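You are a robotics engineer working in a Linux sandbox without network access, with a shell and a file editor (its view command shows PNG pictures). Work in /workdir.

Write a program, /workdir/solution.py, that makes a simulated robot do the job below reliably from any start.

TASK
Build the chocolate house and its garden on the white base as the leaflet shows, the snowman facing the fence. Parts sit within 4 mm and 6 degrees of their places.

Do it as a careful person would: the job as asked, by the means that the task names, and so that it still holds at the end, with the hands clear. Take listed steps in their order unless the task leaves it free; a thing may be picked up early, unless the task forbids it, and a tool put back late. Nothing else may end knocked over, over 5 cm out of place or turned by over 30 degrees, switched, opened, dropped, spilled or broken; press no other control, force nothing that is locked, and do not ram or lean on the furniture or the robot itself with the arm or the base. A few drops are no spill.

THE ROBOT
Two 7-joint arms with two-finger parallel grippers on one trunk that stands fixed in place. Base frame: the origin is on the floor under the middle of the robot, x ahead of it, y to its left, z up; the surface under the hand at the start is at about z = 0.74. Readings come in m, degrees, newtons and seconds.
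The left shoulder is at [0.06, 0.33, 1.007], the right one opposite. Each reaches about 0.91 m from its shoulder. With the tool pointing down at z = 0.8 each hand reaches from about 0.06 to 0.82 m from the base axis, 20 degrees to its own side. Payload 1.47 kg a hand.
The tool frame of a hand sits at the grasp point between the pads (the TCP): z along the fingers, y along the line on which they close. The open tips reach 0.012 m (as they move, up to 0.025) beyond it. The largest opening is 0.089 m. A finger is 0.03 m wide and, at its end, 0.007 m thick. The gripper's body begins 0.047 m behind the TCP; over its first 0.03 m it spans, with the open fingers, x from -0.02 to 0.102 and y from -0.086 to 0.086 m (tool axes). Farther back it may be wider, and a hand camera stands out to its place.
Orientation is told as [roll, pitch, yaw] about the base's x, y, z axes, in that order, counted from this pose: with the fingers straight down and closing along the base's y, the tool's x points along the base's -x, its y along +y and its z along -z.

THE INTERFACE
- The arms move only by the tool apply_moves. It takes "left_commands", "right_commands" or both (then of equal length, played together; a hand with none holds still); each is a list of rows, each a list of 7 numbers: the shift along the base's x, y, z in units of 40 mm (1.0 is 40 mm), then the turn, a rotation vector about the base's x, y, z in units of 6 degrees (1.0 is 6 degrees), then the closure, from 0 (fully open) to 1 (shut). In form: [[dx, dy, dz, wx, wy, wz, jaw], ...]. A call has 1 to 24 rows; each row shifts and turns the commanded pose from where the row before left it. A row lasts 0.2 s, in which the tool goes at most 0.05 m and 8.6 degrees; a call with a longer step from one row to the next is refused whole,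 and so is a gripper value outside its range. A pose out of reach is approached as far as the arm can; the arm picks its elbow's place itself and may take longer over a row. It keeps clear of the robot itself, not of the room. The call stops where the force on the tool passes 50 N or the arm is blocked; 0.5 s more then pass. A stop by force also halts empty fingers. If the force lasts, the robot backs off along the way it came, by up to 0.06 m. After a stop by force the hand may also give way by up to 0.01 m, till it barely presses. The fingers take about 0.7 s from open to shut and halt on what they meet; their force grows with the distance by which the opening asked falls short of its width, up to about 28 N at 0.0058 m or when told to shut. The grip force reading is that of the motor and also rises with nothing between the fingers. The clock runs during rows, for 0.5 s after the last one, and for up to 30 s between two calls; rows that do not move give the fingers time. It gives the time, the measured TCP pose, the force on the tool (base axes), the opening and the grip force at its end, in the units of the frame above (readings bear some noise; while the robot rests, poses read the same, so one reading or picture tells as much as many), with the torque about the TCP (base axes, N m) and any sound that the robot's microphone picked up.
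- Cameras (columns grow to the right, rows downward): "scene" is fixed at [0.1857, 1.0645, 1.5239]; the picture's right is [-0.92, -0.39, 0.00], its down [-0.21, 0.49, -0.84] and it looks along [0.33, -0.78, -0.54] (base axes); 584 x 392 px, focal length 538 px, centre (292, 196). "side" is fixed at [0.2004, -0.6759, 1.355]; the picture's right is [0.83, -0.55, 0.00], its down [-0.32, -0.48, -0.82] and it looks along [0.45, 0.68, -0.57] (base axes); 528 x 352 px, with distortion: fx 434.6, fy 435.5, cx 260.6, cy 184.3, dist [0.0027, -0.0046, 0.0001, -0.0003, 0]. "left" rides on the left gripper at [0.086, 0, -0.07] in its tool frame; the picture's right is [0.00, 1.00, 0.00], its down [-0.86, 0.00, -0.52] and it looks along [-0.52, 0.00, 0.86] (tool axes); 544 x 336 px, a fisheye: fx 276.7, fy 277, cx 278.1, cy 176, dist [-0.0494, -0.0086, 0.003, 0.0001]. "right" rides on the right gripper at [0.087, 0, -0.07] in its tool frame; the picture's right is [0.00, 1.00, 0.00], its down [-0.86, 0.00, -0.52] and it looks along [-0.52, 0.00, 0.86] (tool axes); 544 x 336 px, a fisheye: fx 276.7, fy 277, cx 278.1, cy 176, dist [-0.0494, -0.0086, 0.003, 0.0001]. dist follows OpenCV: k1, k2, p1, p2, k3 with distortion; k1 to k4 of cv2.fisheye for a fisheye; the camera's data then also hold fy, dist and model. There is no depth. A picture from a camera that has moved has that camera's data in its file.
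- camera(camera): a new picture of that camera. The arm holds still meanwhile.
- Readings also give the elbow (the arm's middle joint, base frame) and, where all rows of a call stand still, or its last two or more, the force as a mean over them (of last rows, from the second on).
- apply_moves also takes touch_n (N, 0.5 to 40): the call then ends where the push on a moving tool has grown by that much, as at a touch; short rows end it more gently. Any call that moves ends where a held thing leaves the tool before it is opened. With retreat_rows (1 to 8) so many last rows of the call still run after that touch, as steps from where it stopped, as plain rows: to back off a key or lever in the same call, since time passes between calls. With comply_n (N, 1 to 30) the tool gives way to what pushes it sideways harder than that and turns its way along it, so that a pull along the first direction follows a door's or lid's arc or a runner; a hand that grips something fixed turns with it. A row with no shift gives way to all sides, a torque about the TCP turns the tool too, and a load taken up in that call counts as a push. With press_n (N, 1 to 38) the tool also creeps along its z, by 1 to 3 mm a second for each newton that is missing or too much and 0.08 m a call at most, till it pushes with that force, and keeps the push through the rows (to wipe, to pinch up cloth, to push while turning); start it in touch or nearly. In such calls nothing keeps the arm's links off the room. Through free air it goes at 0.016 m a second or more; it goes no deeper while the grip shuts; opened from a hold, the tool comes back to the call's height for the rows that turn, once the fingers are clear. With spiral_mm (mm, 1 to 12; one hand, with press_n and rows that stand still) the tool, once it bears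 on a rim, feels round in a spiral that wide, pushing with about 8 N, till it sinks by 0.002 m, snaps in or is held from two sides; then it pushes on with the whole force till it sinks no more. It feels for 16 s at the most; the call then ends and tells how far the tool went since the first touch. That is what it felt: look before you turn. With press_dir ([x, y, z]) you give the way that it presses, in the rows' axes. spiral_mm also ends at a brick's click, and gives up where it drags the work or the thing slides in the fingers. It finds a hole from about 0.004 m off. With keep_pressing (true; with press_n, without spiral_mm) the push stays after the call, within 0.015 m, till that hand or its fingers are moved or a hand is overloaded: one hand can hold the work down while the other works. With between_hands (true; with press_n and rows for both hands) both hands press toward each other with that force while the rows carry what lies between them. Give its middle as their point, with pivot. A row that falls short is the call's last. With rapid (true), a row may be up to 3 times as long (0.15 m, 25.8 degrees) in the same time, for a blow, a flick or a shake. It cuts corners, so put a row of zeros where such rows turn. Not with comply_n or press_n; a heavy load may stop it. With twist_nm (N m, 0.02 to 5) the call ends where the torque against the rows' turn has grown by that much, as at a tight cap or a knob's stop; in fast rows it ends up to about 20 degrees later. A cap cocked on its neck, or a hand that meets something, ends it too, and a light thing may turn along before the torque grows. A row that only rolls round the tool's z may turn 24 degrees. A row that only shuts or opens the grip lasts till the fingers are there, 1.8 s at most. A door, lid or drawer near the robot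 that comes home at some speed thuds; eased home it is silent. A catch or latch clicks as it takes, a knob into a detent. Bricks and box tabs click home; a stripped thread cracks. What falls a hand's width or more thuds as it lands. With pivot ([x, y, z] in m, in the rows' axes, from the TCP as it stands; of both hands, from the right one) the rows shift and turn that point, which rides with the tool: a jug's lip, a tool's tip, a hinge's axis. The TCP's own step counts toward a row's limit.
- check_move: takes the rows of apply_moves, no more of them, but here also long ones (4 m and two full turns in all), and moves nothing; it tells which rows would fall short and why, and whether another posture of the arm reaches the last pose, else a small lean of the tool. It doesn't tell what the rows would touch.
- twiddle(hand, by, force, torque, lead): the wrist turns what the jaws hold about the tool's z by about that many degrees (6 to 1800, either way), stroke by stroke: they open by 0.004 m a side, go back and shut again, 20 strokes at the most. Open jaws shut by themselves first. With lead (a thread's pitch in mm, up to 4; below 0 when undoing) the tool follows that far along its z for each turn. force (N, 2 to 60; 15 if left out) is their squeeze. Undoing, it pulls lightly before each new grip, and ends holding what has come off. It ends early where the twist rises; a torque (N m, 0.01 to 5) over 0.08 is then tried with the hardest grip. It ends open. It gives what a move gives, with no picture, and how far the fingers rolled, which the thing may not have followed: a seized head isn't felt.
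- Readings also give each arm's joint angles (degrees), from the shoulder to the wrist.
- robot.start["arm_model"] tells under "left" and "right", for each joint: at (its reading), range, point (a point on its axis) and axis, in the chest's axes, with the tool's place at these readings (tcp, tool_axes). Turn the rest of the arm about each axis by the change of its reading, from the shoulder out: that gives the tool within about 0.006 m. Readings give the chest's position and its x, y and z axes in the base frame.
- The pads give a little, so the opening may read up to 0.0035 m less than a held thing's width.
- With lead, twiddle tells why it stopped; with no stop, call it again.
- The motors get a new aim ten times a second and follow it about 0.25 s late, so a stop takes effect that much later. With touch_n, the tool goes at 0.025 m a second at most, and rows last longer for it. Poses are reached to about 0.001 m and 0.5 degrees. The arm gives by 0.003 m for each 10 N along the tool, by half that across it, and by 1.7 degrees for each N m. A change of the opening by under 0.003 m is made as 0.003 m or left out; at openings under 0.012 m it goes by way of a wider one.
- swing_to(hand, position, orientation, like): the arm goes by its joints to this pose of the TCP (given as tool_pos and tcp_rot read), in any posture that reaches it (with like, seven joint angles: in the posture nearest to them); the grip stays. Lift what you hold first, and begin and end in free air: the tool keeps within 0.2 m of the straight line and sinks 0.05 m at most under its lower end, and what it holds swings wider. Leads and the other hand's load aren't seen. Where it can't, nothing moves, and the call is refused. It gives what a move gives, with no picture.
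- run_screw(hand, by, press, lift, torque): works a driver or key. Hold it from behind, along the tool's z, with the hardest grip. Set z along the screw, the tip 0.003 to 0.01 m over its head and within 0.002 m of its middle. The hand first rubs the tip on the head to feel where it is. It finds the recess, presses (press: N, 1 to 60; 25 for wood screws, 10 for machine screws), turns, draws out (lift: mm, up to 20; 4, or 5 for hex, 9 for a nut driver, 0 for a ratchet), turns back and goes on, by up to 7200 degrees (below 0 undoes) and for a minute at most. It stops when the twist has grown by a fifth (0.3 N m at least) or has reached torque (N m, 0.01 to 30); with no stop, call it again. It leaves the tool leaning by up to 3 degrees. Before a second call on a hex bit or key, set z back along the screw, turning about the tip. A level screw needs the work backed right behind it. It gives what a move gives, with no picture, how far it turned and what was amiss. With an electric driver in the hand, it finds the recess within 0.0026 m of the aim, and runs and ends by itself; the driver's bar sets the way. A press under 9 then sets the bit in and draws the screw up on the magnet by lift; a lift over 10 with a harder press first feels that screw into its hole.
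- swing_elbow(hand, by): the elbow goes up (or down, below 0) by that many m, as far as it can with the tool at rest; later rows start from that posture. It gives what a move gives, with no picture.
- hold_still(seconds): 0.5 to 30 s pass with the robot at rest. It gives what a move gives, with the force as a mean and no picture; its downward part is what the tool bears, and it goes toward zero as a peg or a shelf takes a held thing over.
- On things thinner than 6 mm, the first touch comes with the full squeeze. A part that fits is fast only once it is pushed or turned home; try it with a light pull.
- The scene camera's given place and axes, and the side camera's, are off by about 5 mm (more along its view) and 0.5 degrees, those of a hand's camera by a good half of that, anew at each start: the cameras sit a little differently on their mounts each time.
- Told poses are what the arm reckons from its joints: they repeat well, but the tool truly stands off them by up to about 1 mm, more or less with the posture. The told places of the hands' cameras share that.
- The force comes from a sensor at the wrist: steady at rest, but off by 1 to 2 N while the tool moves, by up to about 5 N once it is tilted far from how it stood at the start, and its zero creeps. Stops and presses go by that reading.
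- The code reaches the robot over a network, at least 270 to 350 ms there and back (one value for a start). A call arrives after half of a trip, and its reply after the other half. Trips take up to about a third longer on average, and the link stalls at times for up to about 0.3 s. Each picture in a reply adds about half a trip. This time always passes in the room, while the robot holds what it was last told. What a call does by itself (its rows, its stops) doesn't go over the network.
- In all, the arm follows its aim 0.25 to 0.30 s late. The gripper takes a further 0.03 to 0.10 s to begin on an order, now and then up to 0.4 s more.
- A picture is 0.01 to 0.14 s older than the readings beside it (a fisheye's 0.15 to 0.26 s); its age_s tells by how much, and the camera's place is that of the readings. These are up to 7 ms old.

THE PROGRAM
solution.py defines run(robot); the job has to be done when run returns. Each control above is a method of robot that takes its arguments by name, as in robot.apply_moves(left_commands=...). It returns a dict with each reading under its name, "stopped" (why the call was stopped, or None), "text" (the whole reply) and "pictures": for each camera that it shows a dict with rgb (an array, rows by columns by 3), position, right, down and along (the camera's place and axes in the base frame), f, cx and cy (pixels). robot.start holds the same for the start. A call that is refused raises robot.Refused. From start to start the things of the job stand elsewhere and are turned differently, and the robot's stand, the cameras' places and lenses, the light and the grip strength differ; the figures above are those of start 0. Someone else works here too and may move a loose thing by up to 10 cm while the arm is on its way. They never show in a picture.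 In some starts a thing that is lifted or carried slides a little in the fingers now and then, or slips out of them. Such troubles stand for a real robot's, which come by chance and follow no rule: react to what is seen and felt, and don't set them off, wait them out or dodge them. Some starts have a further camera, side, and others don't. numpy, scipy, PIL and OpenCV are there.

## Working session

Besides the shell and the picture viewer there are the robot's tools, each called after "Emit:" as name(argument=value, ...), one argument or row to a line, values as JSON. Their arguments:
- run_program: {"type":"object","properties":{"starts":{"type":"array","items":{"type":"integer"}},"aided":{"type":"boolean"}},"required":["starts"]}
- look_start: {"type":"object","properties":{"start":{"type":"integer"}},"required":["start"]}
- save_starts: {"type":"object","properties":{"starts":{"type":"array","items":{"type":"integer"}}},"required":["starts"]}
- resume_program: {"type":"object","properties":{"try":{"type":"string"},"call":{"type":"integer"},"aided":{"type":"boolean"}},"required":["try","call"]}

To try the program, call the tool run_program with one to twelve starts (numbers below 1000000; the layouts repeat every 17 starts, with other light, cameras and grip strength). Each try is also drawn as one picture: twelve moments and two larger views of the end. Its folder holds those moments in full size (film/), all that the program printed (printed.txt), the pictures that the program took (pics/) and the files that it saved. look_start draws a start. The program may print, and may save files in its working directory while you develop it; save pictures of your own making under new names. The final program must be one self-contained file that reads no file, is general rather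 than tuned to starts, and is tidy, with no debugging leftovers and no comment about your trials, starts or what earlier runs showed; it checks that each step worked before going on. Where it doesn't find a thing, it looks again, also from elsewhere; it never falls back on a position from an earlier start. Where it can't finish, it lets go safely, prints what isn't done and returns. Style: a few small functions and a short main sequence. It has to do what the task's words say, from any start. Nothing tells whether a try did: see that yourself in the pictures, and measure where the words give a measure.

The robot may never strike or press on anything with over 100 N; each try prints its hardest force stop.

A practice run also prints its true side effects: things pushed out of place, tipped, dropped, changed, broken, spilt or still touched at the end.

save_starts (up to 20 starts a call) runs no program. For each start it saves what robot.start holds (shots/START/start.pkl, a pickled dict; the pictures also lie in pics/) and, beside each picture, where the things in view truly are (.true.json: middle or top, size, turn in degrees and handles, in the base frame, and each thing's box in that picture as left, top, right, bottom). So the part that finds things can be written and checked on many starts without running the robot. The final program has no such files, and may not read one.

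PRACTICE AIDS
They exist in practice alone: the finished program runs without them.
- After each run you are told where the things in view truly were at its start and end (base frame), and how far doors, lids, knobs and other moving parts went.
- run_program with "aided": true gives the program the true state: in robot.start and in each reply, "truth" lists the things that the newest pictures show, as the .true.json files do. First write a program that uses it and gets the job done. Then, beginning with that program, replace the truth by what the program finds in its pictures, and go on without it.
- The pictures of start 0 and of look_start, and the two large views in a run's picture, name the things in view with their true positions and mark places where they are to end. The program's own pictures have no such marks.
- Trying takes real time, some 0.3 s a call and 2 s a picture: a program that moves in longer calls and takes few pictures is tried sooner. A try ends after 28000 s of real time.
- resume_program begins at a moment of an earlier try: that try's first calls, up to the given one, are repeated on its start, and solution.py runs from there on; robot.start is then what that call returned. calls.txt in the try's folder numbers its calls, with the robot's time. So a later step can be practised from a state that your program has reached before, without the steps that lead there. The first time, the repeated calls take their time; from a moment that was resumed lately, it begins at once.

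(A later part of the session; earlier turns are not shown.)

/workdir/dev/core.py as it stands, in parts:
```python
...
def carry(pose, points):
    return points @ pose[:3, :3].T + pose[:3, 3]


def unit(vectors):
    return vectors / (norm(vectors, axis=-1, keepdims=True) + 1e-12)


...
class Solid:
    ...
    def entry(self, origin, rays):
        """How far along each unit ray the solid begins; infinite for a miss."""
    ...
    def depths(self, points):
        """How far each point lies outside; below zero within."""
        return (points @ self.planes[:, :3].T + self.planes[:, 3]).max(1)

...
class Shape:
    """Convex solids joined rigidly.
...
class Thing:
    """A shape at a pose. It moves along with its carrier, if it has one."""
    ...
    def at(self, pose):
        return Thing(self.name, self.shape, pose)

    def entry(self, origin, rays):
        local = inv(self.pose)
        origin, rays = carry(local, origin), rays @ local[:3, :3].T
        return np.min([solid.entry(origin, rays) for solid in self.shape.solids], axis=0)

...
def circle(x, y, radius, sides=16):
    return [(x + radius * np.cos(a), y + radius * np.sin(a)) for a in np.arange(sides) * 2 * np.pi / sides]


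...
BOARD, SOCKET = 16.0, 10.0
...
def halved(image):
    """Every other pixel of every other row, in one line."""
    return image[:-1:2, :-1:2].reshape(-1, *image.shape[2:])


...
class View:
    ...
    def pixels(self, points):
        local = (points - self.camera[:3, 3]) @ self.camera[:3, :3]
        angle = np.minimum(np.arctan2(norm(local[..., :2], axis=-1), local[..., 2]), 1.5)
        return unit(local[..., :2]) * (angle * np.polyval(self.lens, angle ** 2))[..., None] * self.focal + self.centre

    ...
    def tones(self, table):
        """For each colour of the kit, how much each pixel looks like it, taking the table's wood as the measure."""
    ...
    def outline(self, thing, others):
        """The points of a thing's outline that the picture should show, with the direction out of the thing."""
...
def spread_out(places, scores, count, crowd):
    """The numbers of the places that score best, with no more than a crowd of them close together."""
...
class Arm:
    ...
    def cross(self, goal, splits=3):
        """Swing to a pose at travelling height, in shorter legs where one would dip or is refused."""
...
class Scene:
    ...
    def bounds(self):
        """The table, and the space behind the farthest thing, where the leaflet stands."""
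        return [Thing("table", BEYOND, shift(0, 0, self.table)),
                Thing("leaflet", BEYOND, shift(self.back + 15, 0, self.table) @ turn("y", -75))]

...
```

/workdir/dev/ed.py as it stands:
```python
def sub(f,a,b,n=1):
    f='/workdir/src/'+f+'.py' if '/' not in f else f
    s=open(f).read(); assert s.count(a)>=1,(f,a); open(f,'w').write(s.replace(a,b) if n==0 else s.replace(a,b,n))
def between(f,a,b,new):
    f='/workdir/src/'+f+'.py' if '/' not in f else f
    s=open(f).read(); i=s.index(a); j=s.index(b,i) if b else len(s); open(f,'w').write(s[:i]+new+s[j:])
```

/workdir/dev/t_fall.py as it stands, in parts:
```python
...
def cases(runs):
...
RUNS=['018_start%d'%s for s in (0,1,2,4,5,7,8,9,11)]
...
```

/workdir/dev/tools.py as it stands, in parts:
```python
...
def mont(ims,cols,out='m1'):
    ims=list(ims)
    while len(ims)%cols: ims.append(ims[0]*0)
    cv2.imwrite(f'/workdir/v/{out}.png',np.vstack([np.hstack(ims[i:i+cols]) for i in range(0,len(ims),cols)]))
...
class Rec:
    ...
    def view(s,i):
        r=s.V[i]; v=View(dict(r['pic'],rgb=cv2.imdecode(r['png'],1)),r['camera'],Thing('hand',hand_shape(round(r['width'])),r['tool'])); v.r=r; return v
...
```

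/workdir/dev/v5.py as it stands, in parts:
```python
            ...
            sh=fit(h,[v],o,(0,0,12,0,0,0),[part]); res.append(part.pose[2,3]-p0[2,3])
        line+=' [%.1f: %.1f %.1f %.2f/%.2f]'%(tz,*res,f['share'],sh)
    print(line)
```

```bash
cd /workdir; dev/py dev/t_fall.py; echo; cat dev/t_plan.py | head -50; cat runs/018_start0/printed.txt; ls runs/018_start0
```

```text
{'name': 'side wall', 'centre': [0.575, 0.17, 0.759], 'size': [0.081, 0.007, 0.061], 'yaw': 146.0, 'tilt': 90, 'foot_top_z': [0.756, 0.763]}
0wall [575. 170. 759.] 90 | 0body [608. -98. 774.] 115 | 0ence [521.  74. 759.] 90 | 1able [736. 265. 800.] 76 | 1wall [547. 321. 786.] 0 | 1tick [412.   6. 786.] 0 | 2tree [607. 207. 790.] 0 | 2body [546.  -6. 775.] 0 | 4able [682. 212. 807.] 80 | 4ence [ 572. -307.  766.] 0 | 5wall [425. 186. 786.] 0 | 5body [386. -76. 755.] 55 | 5ence [484.  54. 771.] 9 | 7able [505. 255. 806.] 0 | 7door [455. -20. 759.] 90 | 7body [664.  38. 755.] 55 | 7head None
8able [575. 284. 796.] 0 | 8wall [451.  86. 782.] 8 | 9able [468. -81. 801.] 6 | 9door [381.  19. 759.] 90 | 9tree [ 606. -142.  743.] 90 | 11tree [627.  76. 759.] 90 | 11body [ 784. -288.  758.] 119 | 11tick [530.  61. 760.] 93 | 
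import sys; sys.path.insert(0,'/workdir/dev')
from t_col import *
KN={'gable wall':GABLES,'side wall':WALLS,'door slab':DOORS,'fir tree':TREES,'fence panel':FENCES,'roof slab':ROOFS,'candy stick':STICKS,'snowman body':BODIES}
HEADS_AT={0:(511,-330),1:(460,-364),2:(420,8),3:(720,-148),4:(761,-336),5:(592,-300),6:(732,-268),8:(464,-244),9:(784,-252),11:(792,-224),12:(564,-416),13:(800,-130),16:(412,-208)}
FAST=True
class Rob:
    def __init__(s,k): s.start=pickle.load(open(f'/workdir/shots/{k}/start.pkl','rb'))
def true_scene(s):
    sc=Scene(Rob(s)); T=truth_things(s); g=lambda n:[t for t in T if t.name==n]
    sc.base.pose=g('snow base')[0].pose
    rack=Thing('rack',RACK,g('door slab')[0].pose@shift(0,84,10)); tray=Thing('tray',TRAY,sorted(g('fir tree'),key=lambda t:-t.pose[1,3])[0].pose@shift(47,-77,10))
    sc.things=[sc.base,rack,tray]+[Part(k,shift(x,y,-10),b) for b,l in ((rack,ON_RACK),(tray,ON_TRAY)) for k,x,y in l]+[Part(WAFERS,shift(0,-77.3),tray)]
    sc.things+=[Part(KN[t.name],t.pose) for t in g('roof slab')+g('snowman body')]+[Part(HEADS,shift(*HEADS_AT.get(s,(750,-380)),740)@turn('z',s*77))]
    sc.back=max(carry(t.pose,t.shape.points)[:,0].max() for t in sc.things)
    return sc
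def play(sc,part,seat,out):
    for _ in range(4):
        try: m=plan(sc,part,seat)
        except Trouble as e: out.append('!!'+part.name[-4:]); part.carrier,part.local=sc.base,seat; break
        if m.cost>2.5: out.append('%s%s%s %.1f/h%d'%('' if m.final else '*' if m.carrier else '^' if m.seat[2,2]>.99 else '_',part.name[-4:],m.arm.side[0].upper(),m.cost,part.holds.index(m.hold)))
        m.arm.part,m.arm.hold=part,m.hold; m2=m if FAST else plan(sc,part,seat); m.arm.part=None
        if m2.final!=m.final: out.append('(changed)')
        m=m2; part.carrier,part.local,part.upright=m.carrier,m.seat,bool(m.carrier or m.seat[2,2]>.99)
        if m.final: break
    part.seat=seat
if __name__=='__main__':
  for s in map(int,sys.argv[1:]):
    sc=true_scene(s); out=[]; t0=time.time()
    for kind in LEAFLET:
        while vacant(sc,kind) and any(t.seat is None for t in sc.parts(kind)):
            play(sc,*choose(sc,kind),out)
    print(s,'|'.join(out),'%.0fs'%(time.time()-t0),flush=True)
o 
  DROP-wall-swing o o o <379 pick: side wall wasn't caught> <405 approach: left arm fell short: stopped in row 9 (left hand): the force on the tool passed its limit at 50 N (the readings are from after the stop); the commanded pose is now the measured one> <434 pick: side wall wasn't caught> <434 plan: and can bring the side wall to its place> FAIL 
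  DROP-body-swing o o o <615 plan: and can bring the snowman's body to its place> FAIL 
  DROP-ence-descent o o <747 approach: fence lost> o <794 approach: fence lost> o o o <935 plan: and can bring the fence to its place> FAIL
calls 390 pics 103 sim 945 real 1755 cpu 118
calls.txt
film
film.png
log.txt
pics
printed.txt
rec.pkl
solution.py
```

View /workdir/v/m1.png

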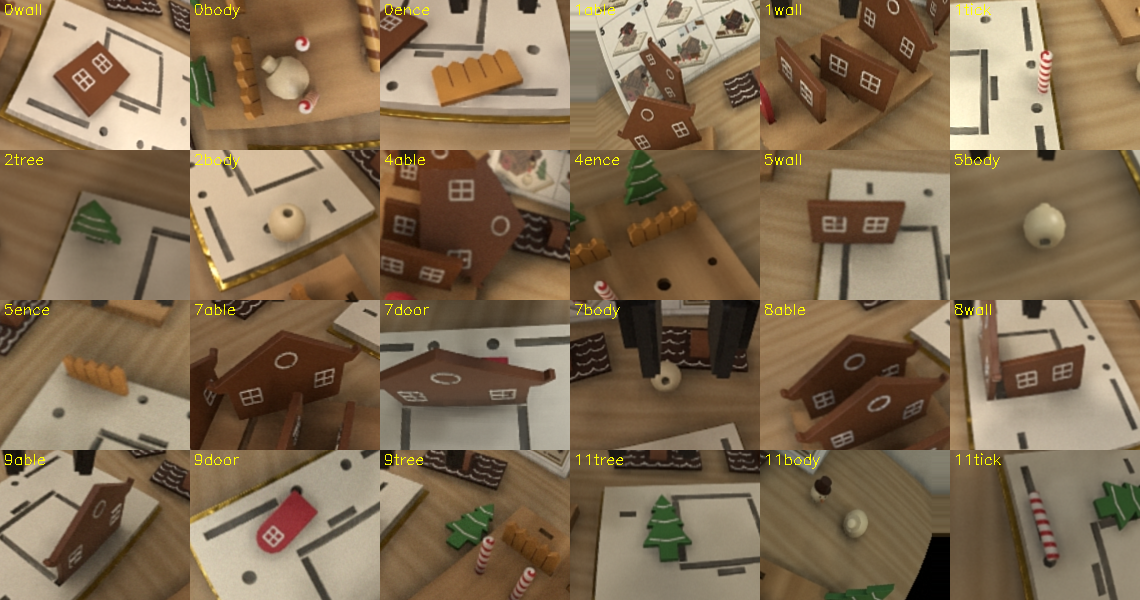

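```bash
cd /workdir; cp -r src /tmp/src_018; cp -r src dev/src_018; cat > dev/n_search.py <<'EOF'
from tools import *
import core

WS = np.stack(np.meshgrid(*np.float32([0]) + np.arange(280, 860, 6.0)[None], np.arange(-560, 561, 6.0), np.arange(3, 112, 6.0), indexing="ij"), axis=-1).astype(np.float32)

def rays(self):
    spread = (halved(np.moveaxis(np.indices(self.field.shape)[::-1], 0, -1)) - self.centre) / self.focal
    angles = np.linspace(0, 1.5, 200)
    angle = np.interp(norm(spread, axis=1), angles * np.polyval(self.lens, angles ** 2), angles)
    return np.c_[unit(spread) * np.sin(angle)[:, None], np.cos(angle)] @ self.camera[:3, :3].T


class Evidence:
    """Where a view shows each colour, as far as the known things don't account for it."""

    def __init__(self, view, known, table, colours):
        self.view, self.size = view, np.array(view.field.shape[::-1]) // 2
        self.camera = np.float32(inv(view.camera))
        r = rays(view)
        self.depth = np.float32(np.min([thing.entry(view.camera[:3, 3], r) for thing in known], axis=0)) + 2
        self.maps = {}
        for colour in colours:
            alike = [Thing("", Shape([solid]), thing.pose) for thing in known for solid in thing.shape.solids if solid.colour == colour]
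            fresh = halved(cv2.erode(view.without(np.ones_like(view.clear), alike), np.ones((3, 3), np.uint8)))
            like = np.float32(view.tones(table)[colour])
            self.maps[colour] = np.array([like * fresh, 1 - like * (1 - fresh)]) * halved(view.clear)
        self.cos = np.cos(np.linspace(1.5, 1e-3, 200)); a = np.arccos(self.cos)
        self.poly = np.float32(np.polyfit(self.cos[40:], (a * np.polyval(view.lens, a ** 2) / np.sin(a))[40:], 3))

    def shown(self, colour, points, poses):
        """For points of things at a stack of poses: how much each shows the colour, and how much it counts."""
        local = np.float32(self.camera @ poses)[:, :3]
        x, y, z = np.moveaxis(local[..., :3] @ points.T + local[..., 3:], 1, 0)
        far = np.sqrt(x * x + y * y + z * z)
        scale = np.polyval(self.poly, np.maximum(z / far, 0)) / far
        f, c = np.float32(self.view.focal / 2), np.float32(self.view.centre / 2 + 0.5)
        column = (x * scale * f[0] + c[0]).clip(0, self.size[0] - 1).astype(np.int32)
        row = (y * scale * f[1] + c[1]).clip(0, self.size[1] - 1).astype(np.int32)
        pixel = row * np.int32(self.size[0]) + column
        weight = (far < self.depth[pixel]) * (300 / np.maximum(far, 200)) ** 2
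        return self.maps[colour][:, pixel] * weight


def probes_of(thing, traced):
    random, probes = np.random.default_rng(0), {}
    for colour in sorted({solid.colour for part in traced for solid in part.shape.solids} - {None}):
        inside, beside = [], []
        for part in traced:
            pose, solids = inv(thing.pose) @ part.pose, [solid for solid in part.shape.solids if solid.colour == colour]
            for solid in solids:
                points = random.uniform(part.shape.corners.min(0), part.shape.corners.max(0), (1500, 3))
                inside.extend(carry(pose, points[(solid.depths(points) < -0.8) & ((points[:, 2] > SOCKET) | (part is thing))]))
                points = solid.edges[:, 0] + 5 * unit(solid.edges[:, 4])
                free = (np.min([other.depths(points) for other in solids], axis=0) > 3) & ((points[:, 2] > SOCKET) | (part is thing))
                beside.extend(np.concatenate([carry(pose, points)[:, None], solid.edges[:, 2:4] @ pose[:3, :3].T], 1)[free])
        probes[colour] = [np.float32(random.permutation(np.array(group))[:count]) for group, count in ((inside, 70), (beside, 150))]
    return probes


class Search:
    def __init__(self, thing, traced, views, known, table):
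        self.thing, self.table, self.probes = thing, table, probes_of(thing, traced)
        self.sights = [Evidence(view, known, table, self.probes) for view in views]
        self.random = np.random.default_rng(0)

    def scores(self, poses, every=1):
        found = []
        for colour, (inside, beside) in self.probes.items():
            inside, beside, within, without = inside[::every], beside[::every], 0, 0
            for sight in self.sights:
                toward = np.float32(unit(((poses[:, :3, 3] + poses[:, :3, :3] @ inside.mean(0) - sight.view.camera[:3, 3])[:, None] @ poses[:, :3, :3])[:, 0]))
                rim = (toward @ beside[:, 1].T) * (toward @ beside[:, 2].T) < 0.08
                within = within + sight.shown(colour, inside, poses).mean(2)
                without = without + (sight.shown(colour, beside[:, 0], poses) * rim).sum(2) / (rim.sum(1) + 1)
            found.append(within[0] / (within[1] + 0.5) - 0.8 * (without[0] + 0.03) / (without[1] + 0.1))
        return np.prod(np.clip(found, 0, 1) + 0.02, axis=0) ** (1 / len(found))

    def seeds(self, tilts, levels, count=6000):
        random = self.random
        main = max(self.probes, key=lambda colour: self.probes[colour][0].std(0).prod())
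        cells = WS.reshape(-1, 3) + np.float32((0, 0, self.table))
        shown = sum(sight.shown(main, cells, np.eye(4)[None])[:, 0] for sight in self.sights)
        chance = np.float64(shown[0] / (shown[1] + 0.5)) ** 4 + 1e-12
        anchors = cells[random.choice(len(cells), count, p=chance / chance.sum())]
        poses = np.tile(np.eye(4), (count, 1, 1))
        turns = Rotation.from_euler("z", random.uniform(0, 360, (count, 1)), True) * Rotation.from_matrix(np.array(tilts)[random.integers(len(tilts), size=count), :3, :3])
        poses[:, :3, :3] = turns.as_matrix()
        poses[:, :3, 3] = anchors - turns.apply(random.choice(self.probes[main][0], count))
        poses[:, 2, 3] = self.table + random.choice(levels, count) - (poses[:, 2, :3] @ self.thing.shape.corners.T).min(1)
        return poses

    def climb(self, poses, free, count=5):
        middle = np.mean([inside.mean(0) for inside, _ in self.probes.values()], axis=0)
        scores = np.concatenate([self.scores(chunk, 3) for chunk in np.array_split(poses, 10)])
        size = norm(self.thing.shape.corners - middle, axis=1).max()
        for spread, keep, crowd in ((9, 48, 12), (7, 40, 10), (5, 28, 8), (4, 20, 6), (3, 14, 5), (2, 10, 4), (2, 8, 3), (1.2, 8, 3), (1, 8, 3)):
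            poses = poses[spread_out(poses[:, :3, 3] + poses[:, :3, :3] @ middle, scores, keep, crowd)]
            steps = spread * self.random.normal(size=(len(poses), 50, 6)) * free * np.repeat((0.7, 90 / size), 3)
            steps[:, 0] = 0
            def tried(steps):
                trial = np.repeat(poses[:, None], steps.shape[1], 1).reshape(-1, 4, 4); steps = steps.reshape(-1, 6)
                centre = trial[:, :3, 3] + trial[:, :3, :3] @ middle + steps[:, :3]
                trial[:, :3, :3] = Rotation.from_rotvec(steps[:, 3:], True).as_matrix() @ trial[:, :3, :3]
                trial[:, :3, 3] = centre - trial[:, :3, :3] @ middle
                return trial.reshape(len(poses), -1, 4, 4), self.scores(trial, 2 if spread > 3 else 1).reshape(len(poses), -1)
            _, found = tried(steps)
            ranked = np.take_along_axis(steps, np.argsort(-found, 1)[:, :8, None], 1)
            trial, found = tried(np.cumsum(ranked, 1) / np.arange(1, 9)[:, None])
            poses, scores = trial[np.arange(len(poses)), found.argmax(1)], found.max(1)
        order = np.argsort(-scores)
        return poses[order], scores[order]

def tilts_of(kind):
    rnd=np.eye(4)[None].repeat(60,0); rnd[:,:3,:3]=Rotation.random(60,random_state=0).as_matrix()
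    return [np.eye(4)]*30+list(kind.tilts)*(30//max(1,len(kind.tilts)))+list(rnd)

if __name__=='__main__':
    from t_fall import *
    ims=[]
    for name,R,sc,part,idx,t in cases(RUNS):
        if sys.argv[1:] and name not in sys.argv[1:]: continue
        vs=[R.view(i) for i in idx]; t0=time.time()
        known=[o for o in sc.things if o is not part]+sc.bounds()[:1]
        part.state=None,part.pose,False
        S=Search(part,[part],vs,known,sc.table); t1=time.time()
        poses,scores=S.climb(S.seeds(tilts_of(part.kind),(0,6,16,16)),np.ones(6)); t2=time.time()
        c=np.array(t['centre'])*1e3 if t else np.zeros(3)
        print(name,t and t['tilt'],'%.1f %.1f'%(t1-t0,t2-t1),' | '.join('%.2f d%.0f t%.0f'%(s,norm(carry(p,part.shape.middle)-c),np.degrees(np.arccos(p[2,2]))) for p,s in list(zip(poses,scores))[:6]),flush=True)
EOF
dev/py dev/n_search.py
```

```text
0wall 90 0.8 0.4 0.60 d44 t79 | 0.60 d33 t46 | 0.59 d47 t105 | 0.59 d27 t134 | 0.56 d10 t91 | 0.51 d21 t24
0body 115 0.8 0.4 0.61 d9 t7 | 0.60 d5 t34 | 0.60 d5 t129 | 0.41 d250 t53 | 0.41 d261 t41 | 0.38 d261 t20
0ence 90 0.8 0.4 0.68 d4 t82 | 0.68 d39 t90 | 0.67 d36 t95 | 0.66 d5 t84 | 0.66 d42 t92 | 0.54 d31 t33
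1able 76 0.8 0.4 0.34 d20 t8 | 0.33 d18 t9 | 0.33 d8 t1 | 0.29 d64 t91 | 0.29 d28 t29 | 0.27 d22 t64
1wall 0 0.8 0.4 0.67 d6 t10 | 0.67 d6 t11 | 0.67 d7 t15 | 0.52 d40 t51 | 0.49 d184 t110 | 0.47 d184 t69
1tick 0 0.8 0.5 0.73 d3 t2 | 0.72 d8 t2 | 0.72 d4 t2 | 0.44 d37 t54 | 0.38 d72 t97 | 0.38 d233 t143
2tree 0 0.8 0.4 0.68 d3 t4 | 0.67 d3 t3 | 0.66 d3 t1 | 0.42 d322 t72 | 0.41 d299 t119 | 0.39 d313 t52
2body 0 0.8 0.4 0.55 d12 t40 | 0.55 d9 t35 | 0.54 d8 t47 | 0.39 d287 t36 | 0.37 d278 t90 | 0.36 d285 t33
4able 80 0.8 0.3 0.55 d17 t3 | 0.54 d46 t101 | 0.54 d16 t8 | 0.53 d42 t16 | 0.49 d17 t33 | 0.49 d60 t120
4ence 0 0.7 0.4 0.76 d8 t11 | 0.75 d9 t12 | 0.74 d6 t166 | 0.60 d30 t58 | 0.58 d41 t115 | 0.56 d34 t100
5wall 0 0.8 0.3 0.66 d7 t4 | 0.66 d6 t1 | 0.65 d4 t1 | 0.49 d30 t87 | 0.42 d34 t120 | 0.36 d34 t111
5body 55 0.8 0.4 0.72 d2 t10 | 0.70 d5 t129 | 0.70 d7 t32 | 0.24 d395 t128 | 0.24 d286 t82 | 0.23 d261 t76
5ence 9 0.7 0.3 0.62 d3 t22 | 0.62 d8 t170 | 0.60 d7 t22 | 0.56 d28 t139 | 0.49 d135 t30 | 0.46 d134 t15
7able 0 0.8 0.4 0.49 d14 t2 | 0.48 d12 t12 | 0.48 d15 t14 | 0.41 d62 t20 | 0.40 d74 t113 | 0.38 d71 t18
7door 90 0.8 0.4 0.80 d4 t53 | 0.79 d4 t65 | 0.79 d4 t58 | 0.61 d35 t105 | 0.45 d30 t29 | 0.44 d26 t17
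7body 55 0.8 0.4 0.63 d14 t158 | 0.63 d16 t158 | 0.62 d13 t119 | 0.40 d142 t17 | 0.39 d145 t44 | 0.38 d152 t43
7head None 0.7 0.3 0.66 d1059 t106 | 0.66 d1058 t20 | 0.65 d1056 t101 | 0.48 d1087 t68 | 0.48 d985 t158 | 0.46 d1087 t122
8able 0 0.9 0.3 0.59 d21 t158 | 0.58 d19 t21 | 0.58 d22 t149 | 0.55 d19 t15 | 0.50 d9 t122 | 0.47 d59 t24
8wall 8 0.7 0.3 0.57 d18 t11 | 0.56 d15 t4 | 0.56 d15 t5 | 0.48 d19 t46 | 0.41 d32 t94 | 0.41 d35 t64
9able 6 0.7 0.3 0.51 d4 t141 | 0.49 d28 t120 | 0.49 d31 t40 | 0.49 d13 t155 | 0.42 d16 t14 | 0.41 d43 t101
9door 90 0.7 0.3 0.84 d5 t62 | 0.83 d4 t67 | 0.83 d5 t66 | 0.44 d26 t124
9tree 90 0.7 0.3 0.70 d2 t90 | 0.63 d35 t98 | 0.62 d24 t96 | 0.51 d32 t79 | 0.50 d37 t47 | 0.46 d51 t32
11tree 90 0.7 0.3 0.65 d34 t96 | 0.65 d18 t127 | 0.63 d36 t97 | 0.63 d34 t97 | 0.59 d11 t103 | 0.54 d49 t171
11body 119 0.7 0.4 0.41 d213 t109 | 0.41 d195 t45 | 0.40 d209 t143 | 0.39 d197 t59 | 0.38 d211 t18 | 0.37 d198 t49
11tick 93 0.7 0.3 0.40 d8 t87 | 0.38 d15 t97 | 0.37 d11 t99 | 0.32 d38 t10 | 0.30 d187 t23 | 0.30 d24 t19
```

```bash
cd /workdir; cat > dev/n_show.py <<'EOF'
from n_search import *
from t_fall import *
ims=[]
for name,R,sc,part,idx,t in cases(RUNS):
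    if name not in sys.argv[1:]: continue
    vs=[R.view(i) for i in idx]
    known=[o for o in sc.things if o is not part]+sc.bounds()[:1]
    part.state=None,part.pose,False
    S=Search(part,[part],vs,known,sc.table)
    poses,scores=S.climb(S.seeds(tilts_of(part.kind),(0,6,16,16)),np.ones(6))
    col=list(S.probes)[-1]; c=np.array(t['centre'])*1e3 if t else carry(poses[0],part.shape.middle)
    for v,e in zip(vs,S.sights):
        u=v.pixels(c); crop=lambda im:cv2.getRectSubPix(im,(200,160),(float(u[0]),float(u[1])))[::-1,::-1]
        im=v.rgb[:,:,::-1].astype(np.uint8).copy()
        for p in v.pixels(v.outline(part.at(poses[0]),[])[0]): cv2.circle(im,tuple(np.int32(p)),1,(255,255,0),-1)
        m=e.maps[col].reshape(2,168,272); m=cv2.resize(np.uint8(np.dstack([(1-m[1])*120,m[0]*255,m[0]*255])),None,fx=2,fy=2)
        ims+=[crop(im),crop(m)]
mont(ims,6)
EOF
dev/py dev/n_show.py 0wall 0ence 11tree 9able 7door 7body
```

```text
(no output)
```

View /workdir/v/m1.png

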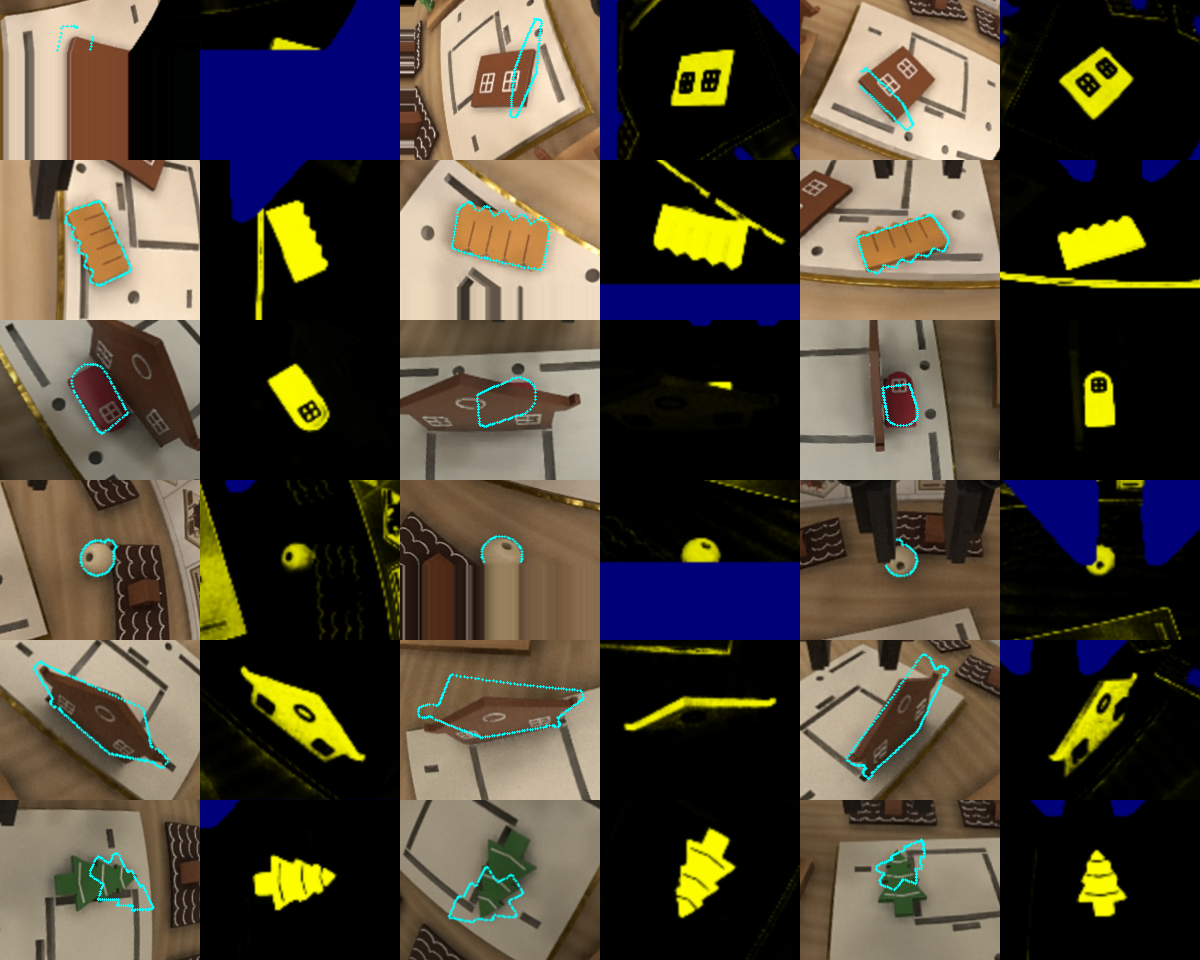

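```bash
cd /workdir; python3 - <<'EOF'
import sys; sys.path.insert(0,'dev')
from ed import *
f='dev/n_search.py'
between(f,'def probes_of','    def seeds','''def skin(solid, random):
    """Points spread evenly over a solid, one to each 10 square mm, with the normals there."""
    hull = ConvexHull(solid.corners)
    triangles = solid.corners[hull.simplices]
    areas = norm(np.cross(*np.moveaxis(np.diff(triangles, axis=1), 1, 0)), axis=1) / 2
    chosen = random.choice(len(areas), int(areas.sum()), p=areas / areas.sum())
    return (random.dirichlet((1, 1, 1), len(chosen))[..., None] * triangles[chosen]).sum(1), hull.equations[chosen, :3]


def farthest(items, count):
    """Some of the items, spread as evenly as may be over their points."""
    items = np.float32(items)[:4000]; flat = items[:, 0] + 3 * items[:, 1]
    chosen, apart = [0], np.inf
    while len(chosen) < min(count, len(items)):
        apart = np.minimum(apart, norm(flat - flat[chosen[-1]], axis=1))
        chosen.append(apart.argmax())
    return items[chosen]


def probes_of(thing, traced):
    random, probes = np.random.default_rng(0), {}
    for colour in sorted({solid.colour for part in traced for solid in part.shape.solids} - {None}):
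        inside, beside = [], []
        for part in traced:
            pose, solids = inv(thing.pose) @ part.pose, [solid for solid in part.shape.solids if solid.colour == colour]
            for solid in solids:
                points, normals = skin(solid, random)
                free = (np.min([other.depths(points + normals) for other in solids], axis=0) > 0) & ((points[:, 2] > SOCKET) | (part is thing))
                inside.extend(np.stack([carry(pose, points - 0.7 * normals), normals @ pose[:3, :3].T], 1)[free])
                points = solid.edges[:, 0] + 5 * unit(solid.edges[:, 4])
                free = (np.min([other.depths(points) for other in solids], axis=0) > 3) & ((points[:, 2] > SOCKET) | (part is thing))
                beside.extend(np.concatenate([carry(pose, points)[:, None], solid.edges[:, 2:4] @ pose[:3, :3].T], 1)[free])
        probes[colour] = [farthest(random.permutation(np.array(group)), count) for group, count in ((inside, 300), (beside, 150))]
    return probes


class Search:
    def __init__(self, thing, traced, views, known, table):
        self.thing, self.table, self.probes = thing, table, probes_of(thing, traced)
        self.sights = [Evidence(view, known, table, self.probes) for view in views]
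        self.random = np.random.default_rng(0)

    def scores(self, poses, every=1, parts=False):
        found, counted = [], []
        for colour, (inside, beside) in self.probes.items():
            inside, beside, total, weight = inside[:len(inside) // every], beside[:len(beside) // every], 0, 0
            for sight in self.sights:
                toward = np.float32(unit(((poses[:, :3, 3] + poses[:, :3, :3] @ inside[:, 0].mean(0) - sight.view.camera[:3, 3])[:, None] @ poses[:, :3, :3])[:, 0]))
                facing = (-4 * toward @ inside[:, 1].T).clip(0)
                rim = (toward @ beside[:, 1].T) * (toward @ beside[:, 2].T) < 0.08
                hit, count = (sight.shown(colour, inside[:, 0], poses) * facing).mean(2)
                spilt, seen = (sight.shown(colour, beside[:, 0], poses) * rim).mean(2)
                total, weight = total + hit - MISS * (count - hit) - BAND * count * spilt / (seen + 0.01), weight + count
            found.append(total); counted.append(weight)
        if parts: return np.mean(found, axis=0), np.mean(counted, axis=0)
        return np.mean(found, axis=0)
MISS,BAND=0.8,0.8
class Search(Search):
''')
sub(f,'self.probes[colour][0].std(0).prod()','self.probes[colour][0][:, 0].std(0).prod()')
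sub(f,'random.choice(self.probes[main][0], count)','random.choice(self.probes[main][0][:, 0], count)')
sub(f,'inside.mean(0) for inside','inside[:, 0].mean(0) for inside')
sub(f,'''            like = np.float32(view.tones(table)[colour])
''','''            like = sum(np.float32(view.tones(table)[name]) for name in KIN.get(colour, [colour]))
            like = cv2.morphologyEx(like.reshape(self.size[::-1]), cv2.MORPH_CLOSE, np.ones((3, 3))).ravel()
''')
sub(f,'if solid.colour == colour]\n            fresh','if solid.colour in KIN.get(colour, [colour])]\n            fresh')
sub(f,'def rays','KIN={"brown":["brown","dark"],"dark":["dark","brown"],"candy":["candy","red"]}\ndef rays')
sub(f,'self.scores(chunk, 3)','self.scores(chunk, 4)')
EOF
dev/py dev/n_search.py; dev/py dev/n_show.py 0wall 0ence 11tree 9able 7door 7body
```

```text
0wall 90 0.8 0.6 1.80 d3 t93 | 1.80 d3 t86 | 1.79 d2 t89 | 0.82 d341 t132 | 0.79 d34 t89 | 0.75 d342 t44
0body 115 0.7 0.6 1.11 d4 t77 | 1.10 d5 t22 | 1.01 d6 t19 | 0.83 d37 t43 | 0.18 d242 t146 | 0.14 d271 t115
0ence 90 0.7 0.5 3.85 d2 t104 | 3.79 d2 t102 | 3.79 d2 t102 | 2.08 d40 t90 | 1.75 d30 t82 | 1.72 d37 t87
1able 76 0.7 0.5 0.21 d23 t16 | 0.17 d27 t12 | 0.17 d32 t76 | 0.17 d32 t16 | 0.13 d76 t9 | 0.12 d87 t9
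1wall 0 0.7 0.5 1.88 d3 t4 | 1.84 d5 t5 | 1.79 d2 t7 | 0.61 d182 t102 | 0.59 d196 t10 | 0.58 d202 t14
1tick 0 0.7 0.5 3.13 d1 t1 | 3.11 d1 t1 | 3.08 d1 t1 | 0.63 d192 t117 | 0.62 d213 t121 | 0.61 d210 t118
2tree 0 0.7 0.5 1.89 d2 t1 | 1.87 d3 t1 | 1.85 d2 t1 | 0.39 d57 t121 | 0.30 d392 t105 | 0.30 d321 t55
2body 0 0.7 0.6 1.40 d4 t66 | 1.39 d5 t75 | 1.37 d3 t49 | 0.91 d38 t62 | 0.26 d245 t75 | 0.25 d254 t74
4able 80 0.7 0.5 1.28 d56 t91 | 1.27 d45 t106 | 1.18 d33 t74 | 1.13 d35 t124 | 1.07 d31 t56 | 1.07 d28 t43
4ence 0 0.7 0.5 1.91 d3 t2 | 1.78 d2 t170 | 1.73 d3 t4 | 1.12 d40 t89 | 1.12 d37 t89 | 1.09 d38 t92
5wall 0 0.7 0.6 1.51 d3 t3 | 1.48 d3 t3 | 1.47 d3 t3 | 0.34 d62 t71 | 0.33 d59 t59 | 0.23 d59 t78
5body 55 0.7 0.6 2.25 d3 t41 | 2.07 d3 t61 | 2.01 d2 t36 | 0.16 d412 t146 | 0.14 d394 t39 | 0.14 d285 t91
5ence 9 0.7 0.6 0.87 d6 t15 | 0.79 d6 t8 | 0.68 d9 t6 | 0.47 d59 t122 | 0.32 d39 t69 | 0.29 d44 t100
7able 0 0.7 0.5 1.43 d1 t2 | 1.38 d2 t2 | 1.21 d2 t4 | 0.57 d60 t86 | 0.48 d35 t13 | 0.47 d97 t106
7door 90 0.7 0.5 3.93 d3 t93 | 3.92 d1 t84 | 3.88 d1 t85 | 1.16 d37 t106 | 1.02 d36 t70 | 0.61 d35 t107
7body 55 0.7 0.6 1.10 d3 t36 | 1.09 d4 t13 | 1.07 d6 t56 | 0.33 d138 t66 | 0.28 d138 t27 | 0.27 d202 t36
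7head None 0.7 0.6 1.86 d1064 t40 | 1.84 d1070 t117 | 1.84 d1059 t84 | 0.75 d1136 t40 | 0.74 d1133 t41 | 0.74 d1136 t42
8able 0 0.7 0.5 1.91 d3 t2 | 1.91 d2 t2 | 1.89 d2 t2 | 1.61 d45 t94 | 1.54 d41 t85 | 1.36 d46 t95
8wall 8 0.7 0.5 2.45 d4 t6 | 2.42 d5 t7 | 2.39 d4 t8 | 1.19 d39 t79 | 1.12 d37 t99 | 1.10 d43 t112
9able 6 0.7 0.5 1.20 d2 t7 | 1.18 d2 t6 | 1.17 d2 t6 | 0.20 d77 t103 | 0.15 d95 t108 | 0.13 d91 t69
9door 90 0.7 0.4 4.17 d1 t93 | 4.14 d2 t96 | 4.13 d1 t94 | 0.30 d44 t69 | 0.22 d46 t49
9tree 90 0.7 0.5 3.26 d2 t92 | 3.25 d2 t92 | 3.19 d2 t93 | 1.03 d43 t122 | 0.98 d40 t7 | 0.98 d39 t11
11tree 90 0.7 0.6 3.52 d1 t92 | 3.35 d2 t93 | 3.28 d1 t91 | 1.28 d36 t108 | 1.04 d48 t10 | 0.25 d403 t97
11body 119 0.7 0.6 0.38 d200 t50 | 0.37 d201 t51 | 0.24 d146 t41 | 0.22 d146 t138 | 0.20 d150 t122 | 0.19 d193 t25
11tick 93 0.7 0.5 3.42 d7 t82 | 3.39 d8 t75 | 3.18 d9 t107 | 0.41 d236 t83 | 0.41 d242 t96 | 0.40 d242 t90
```

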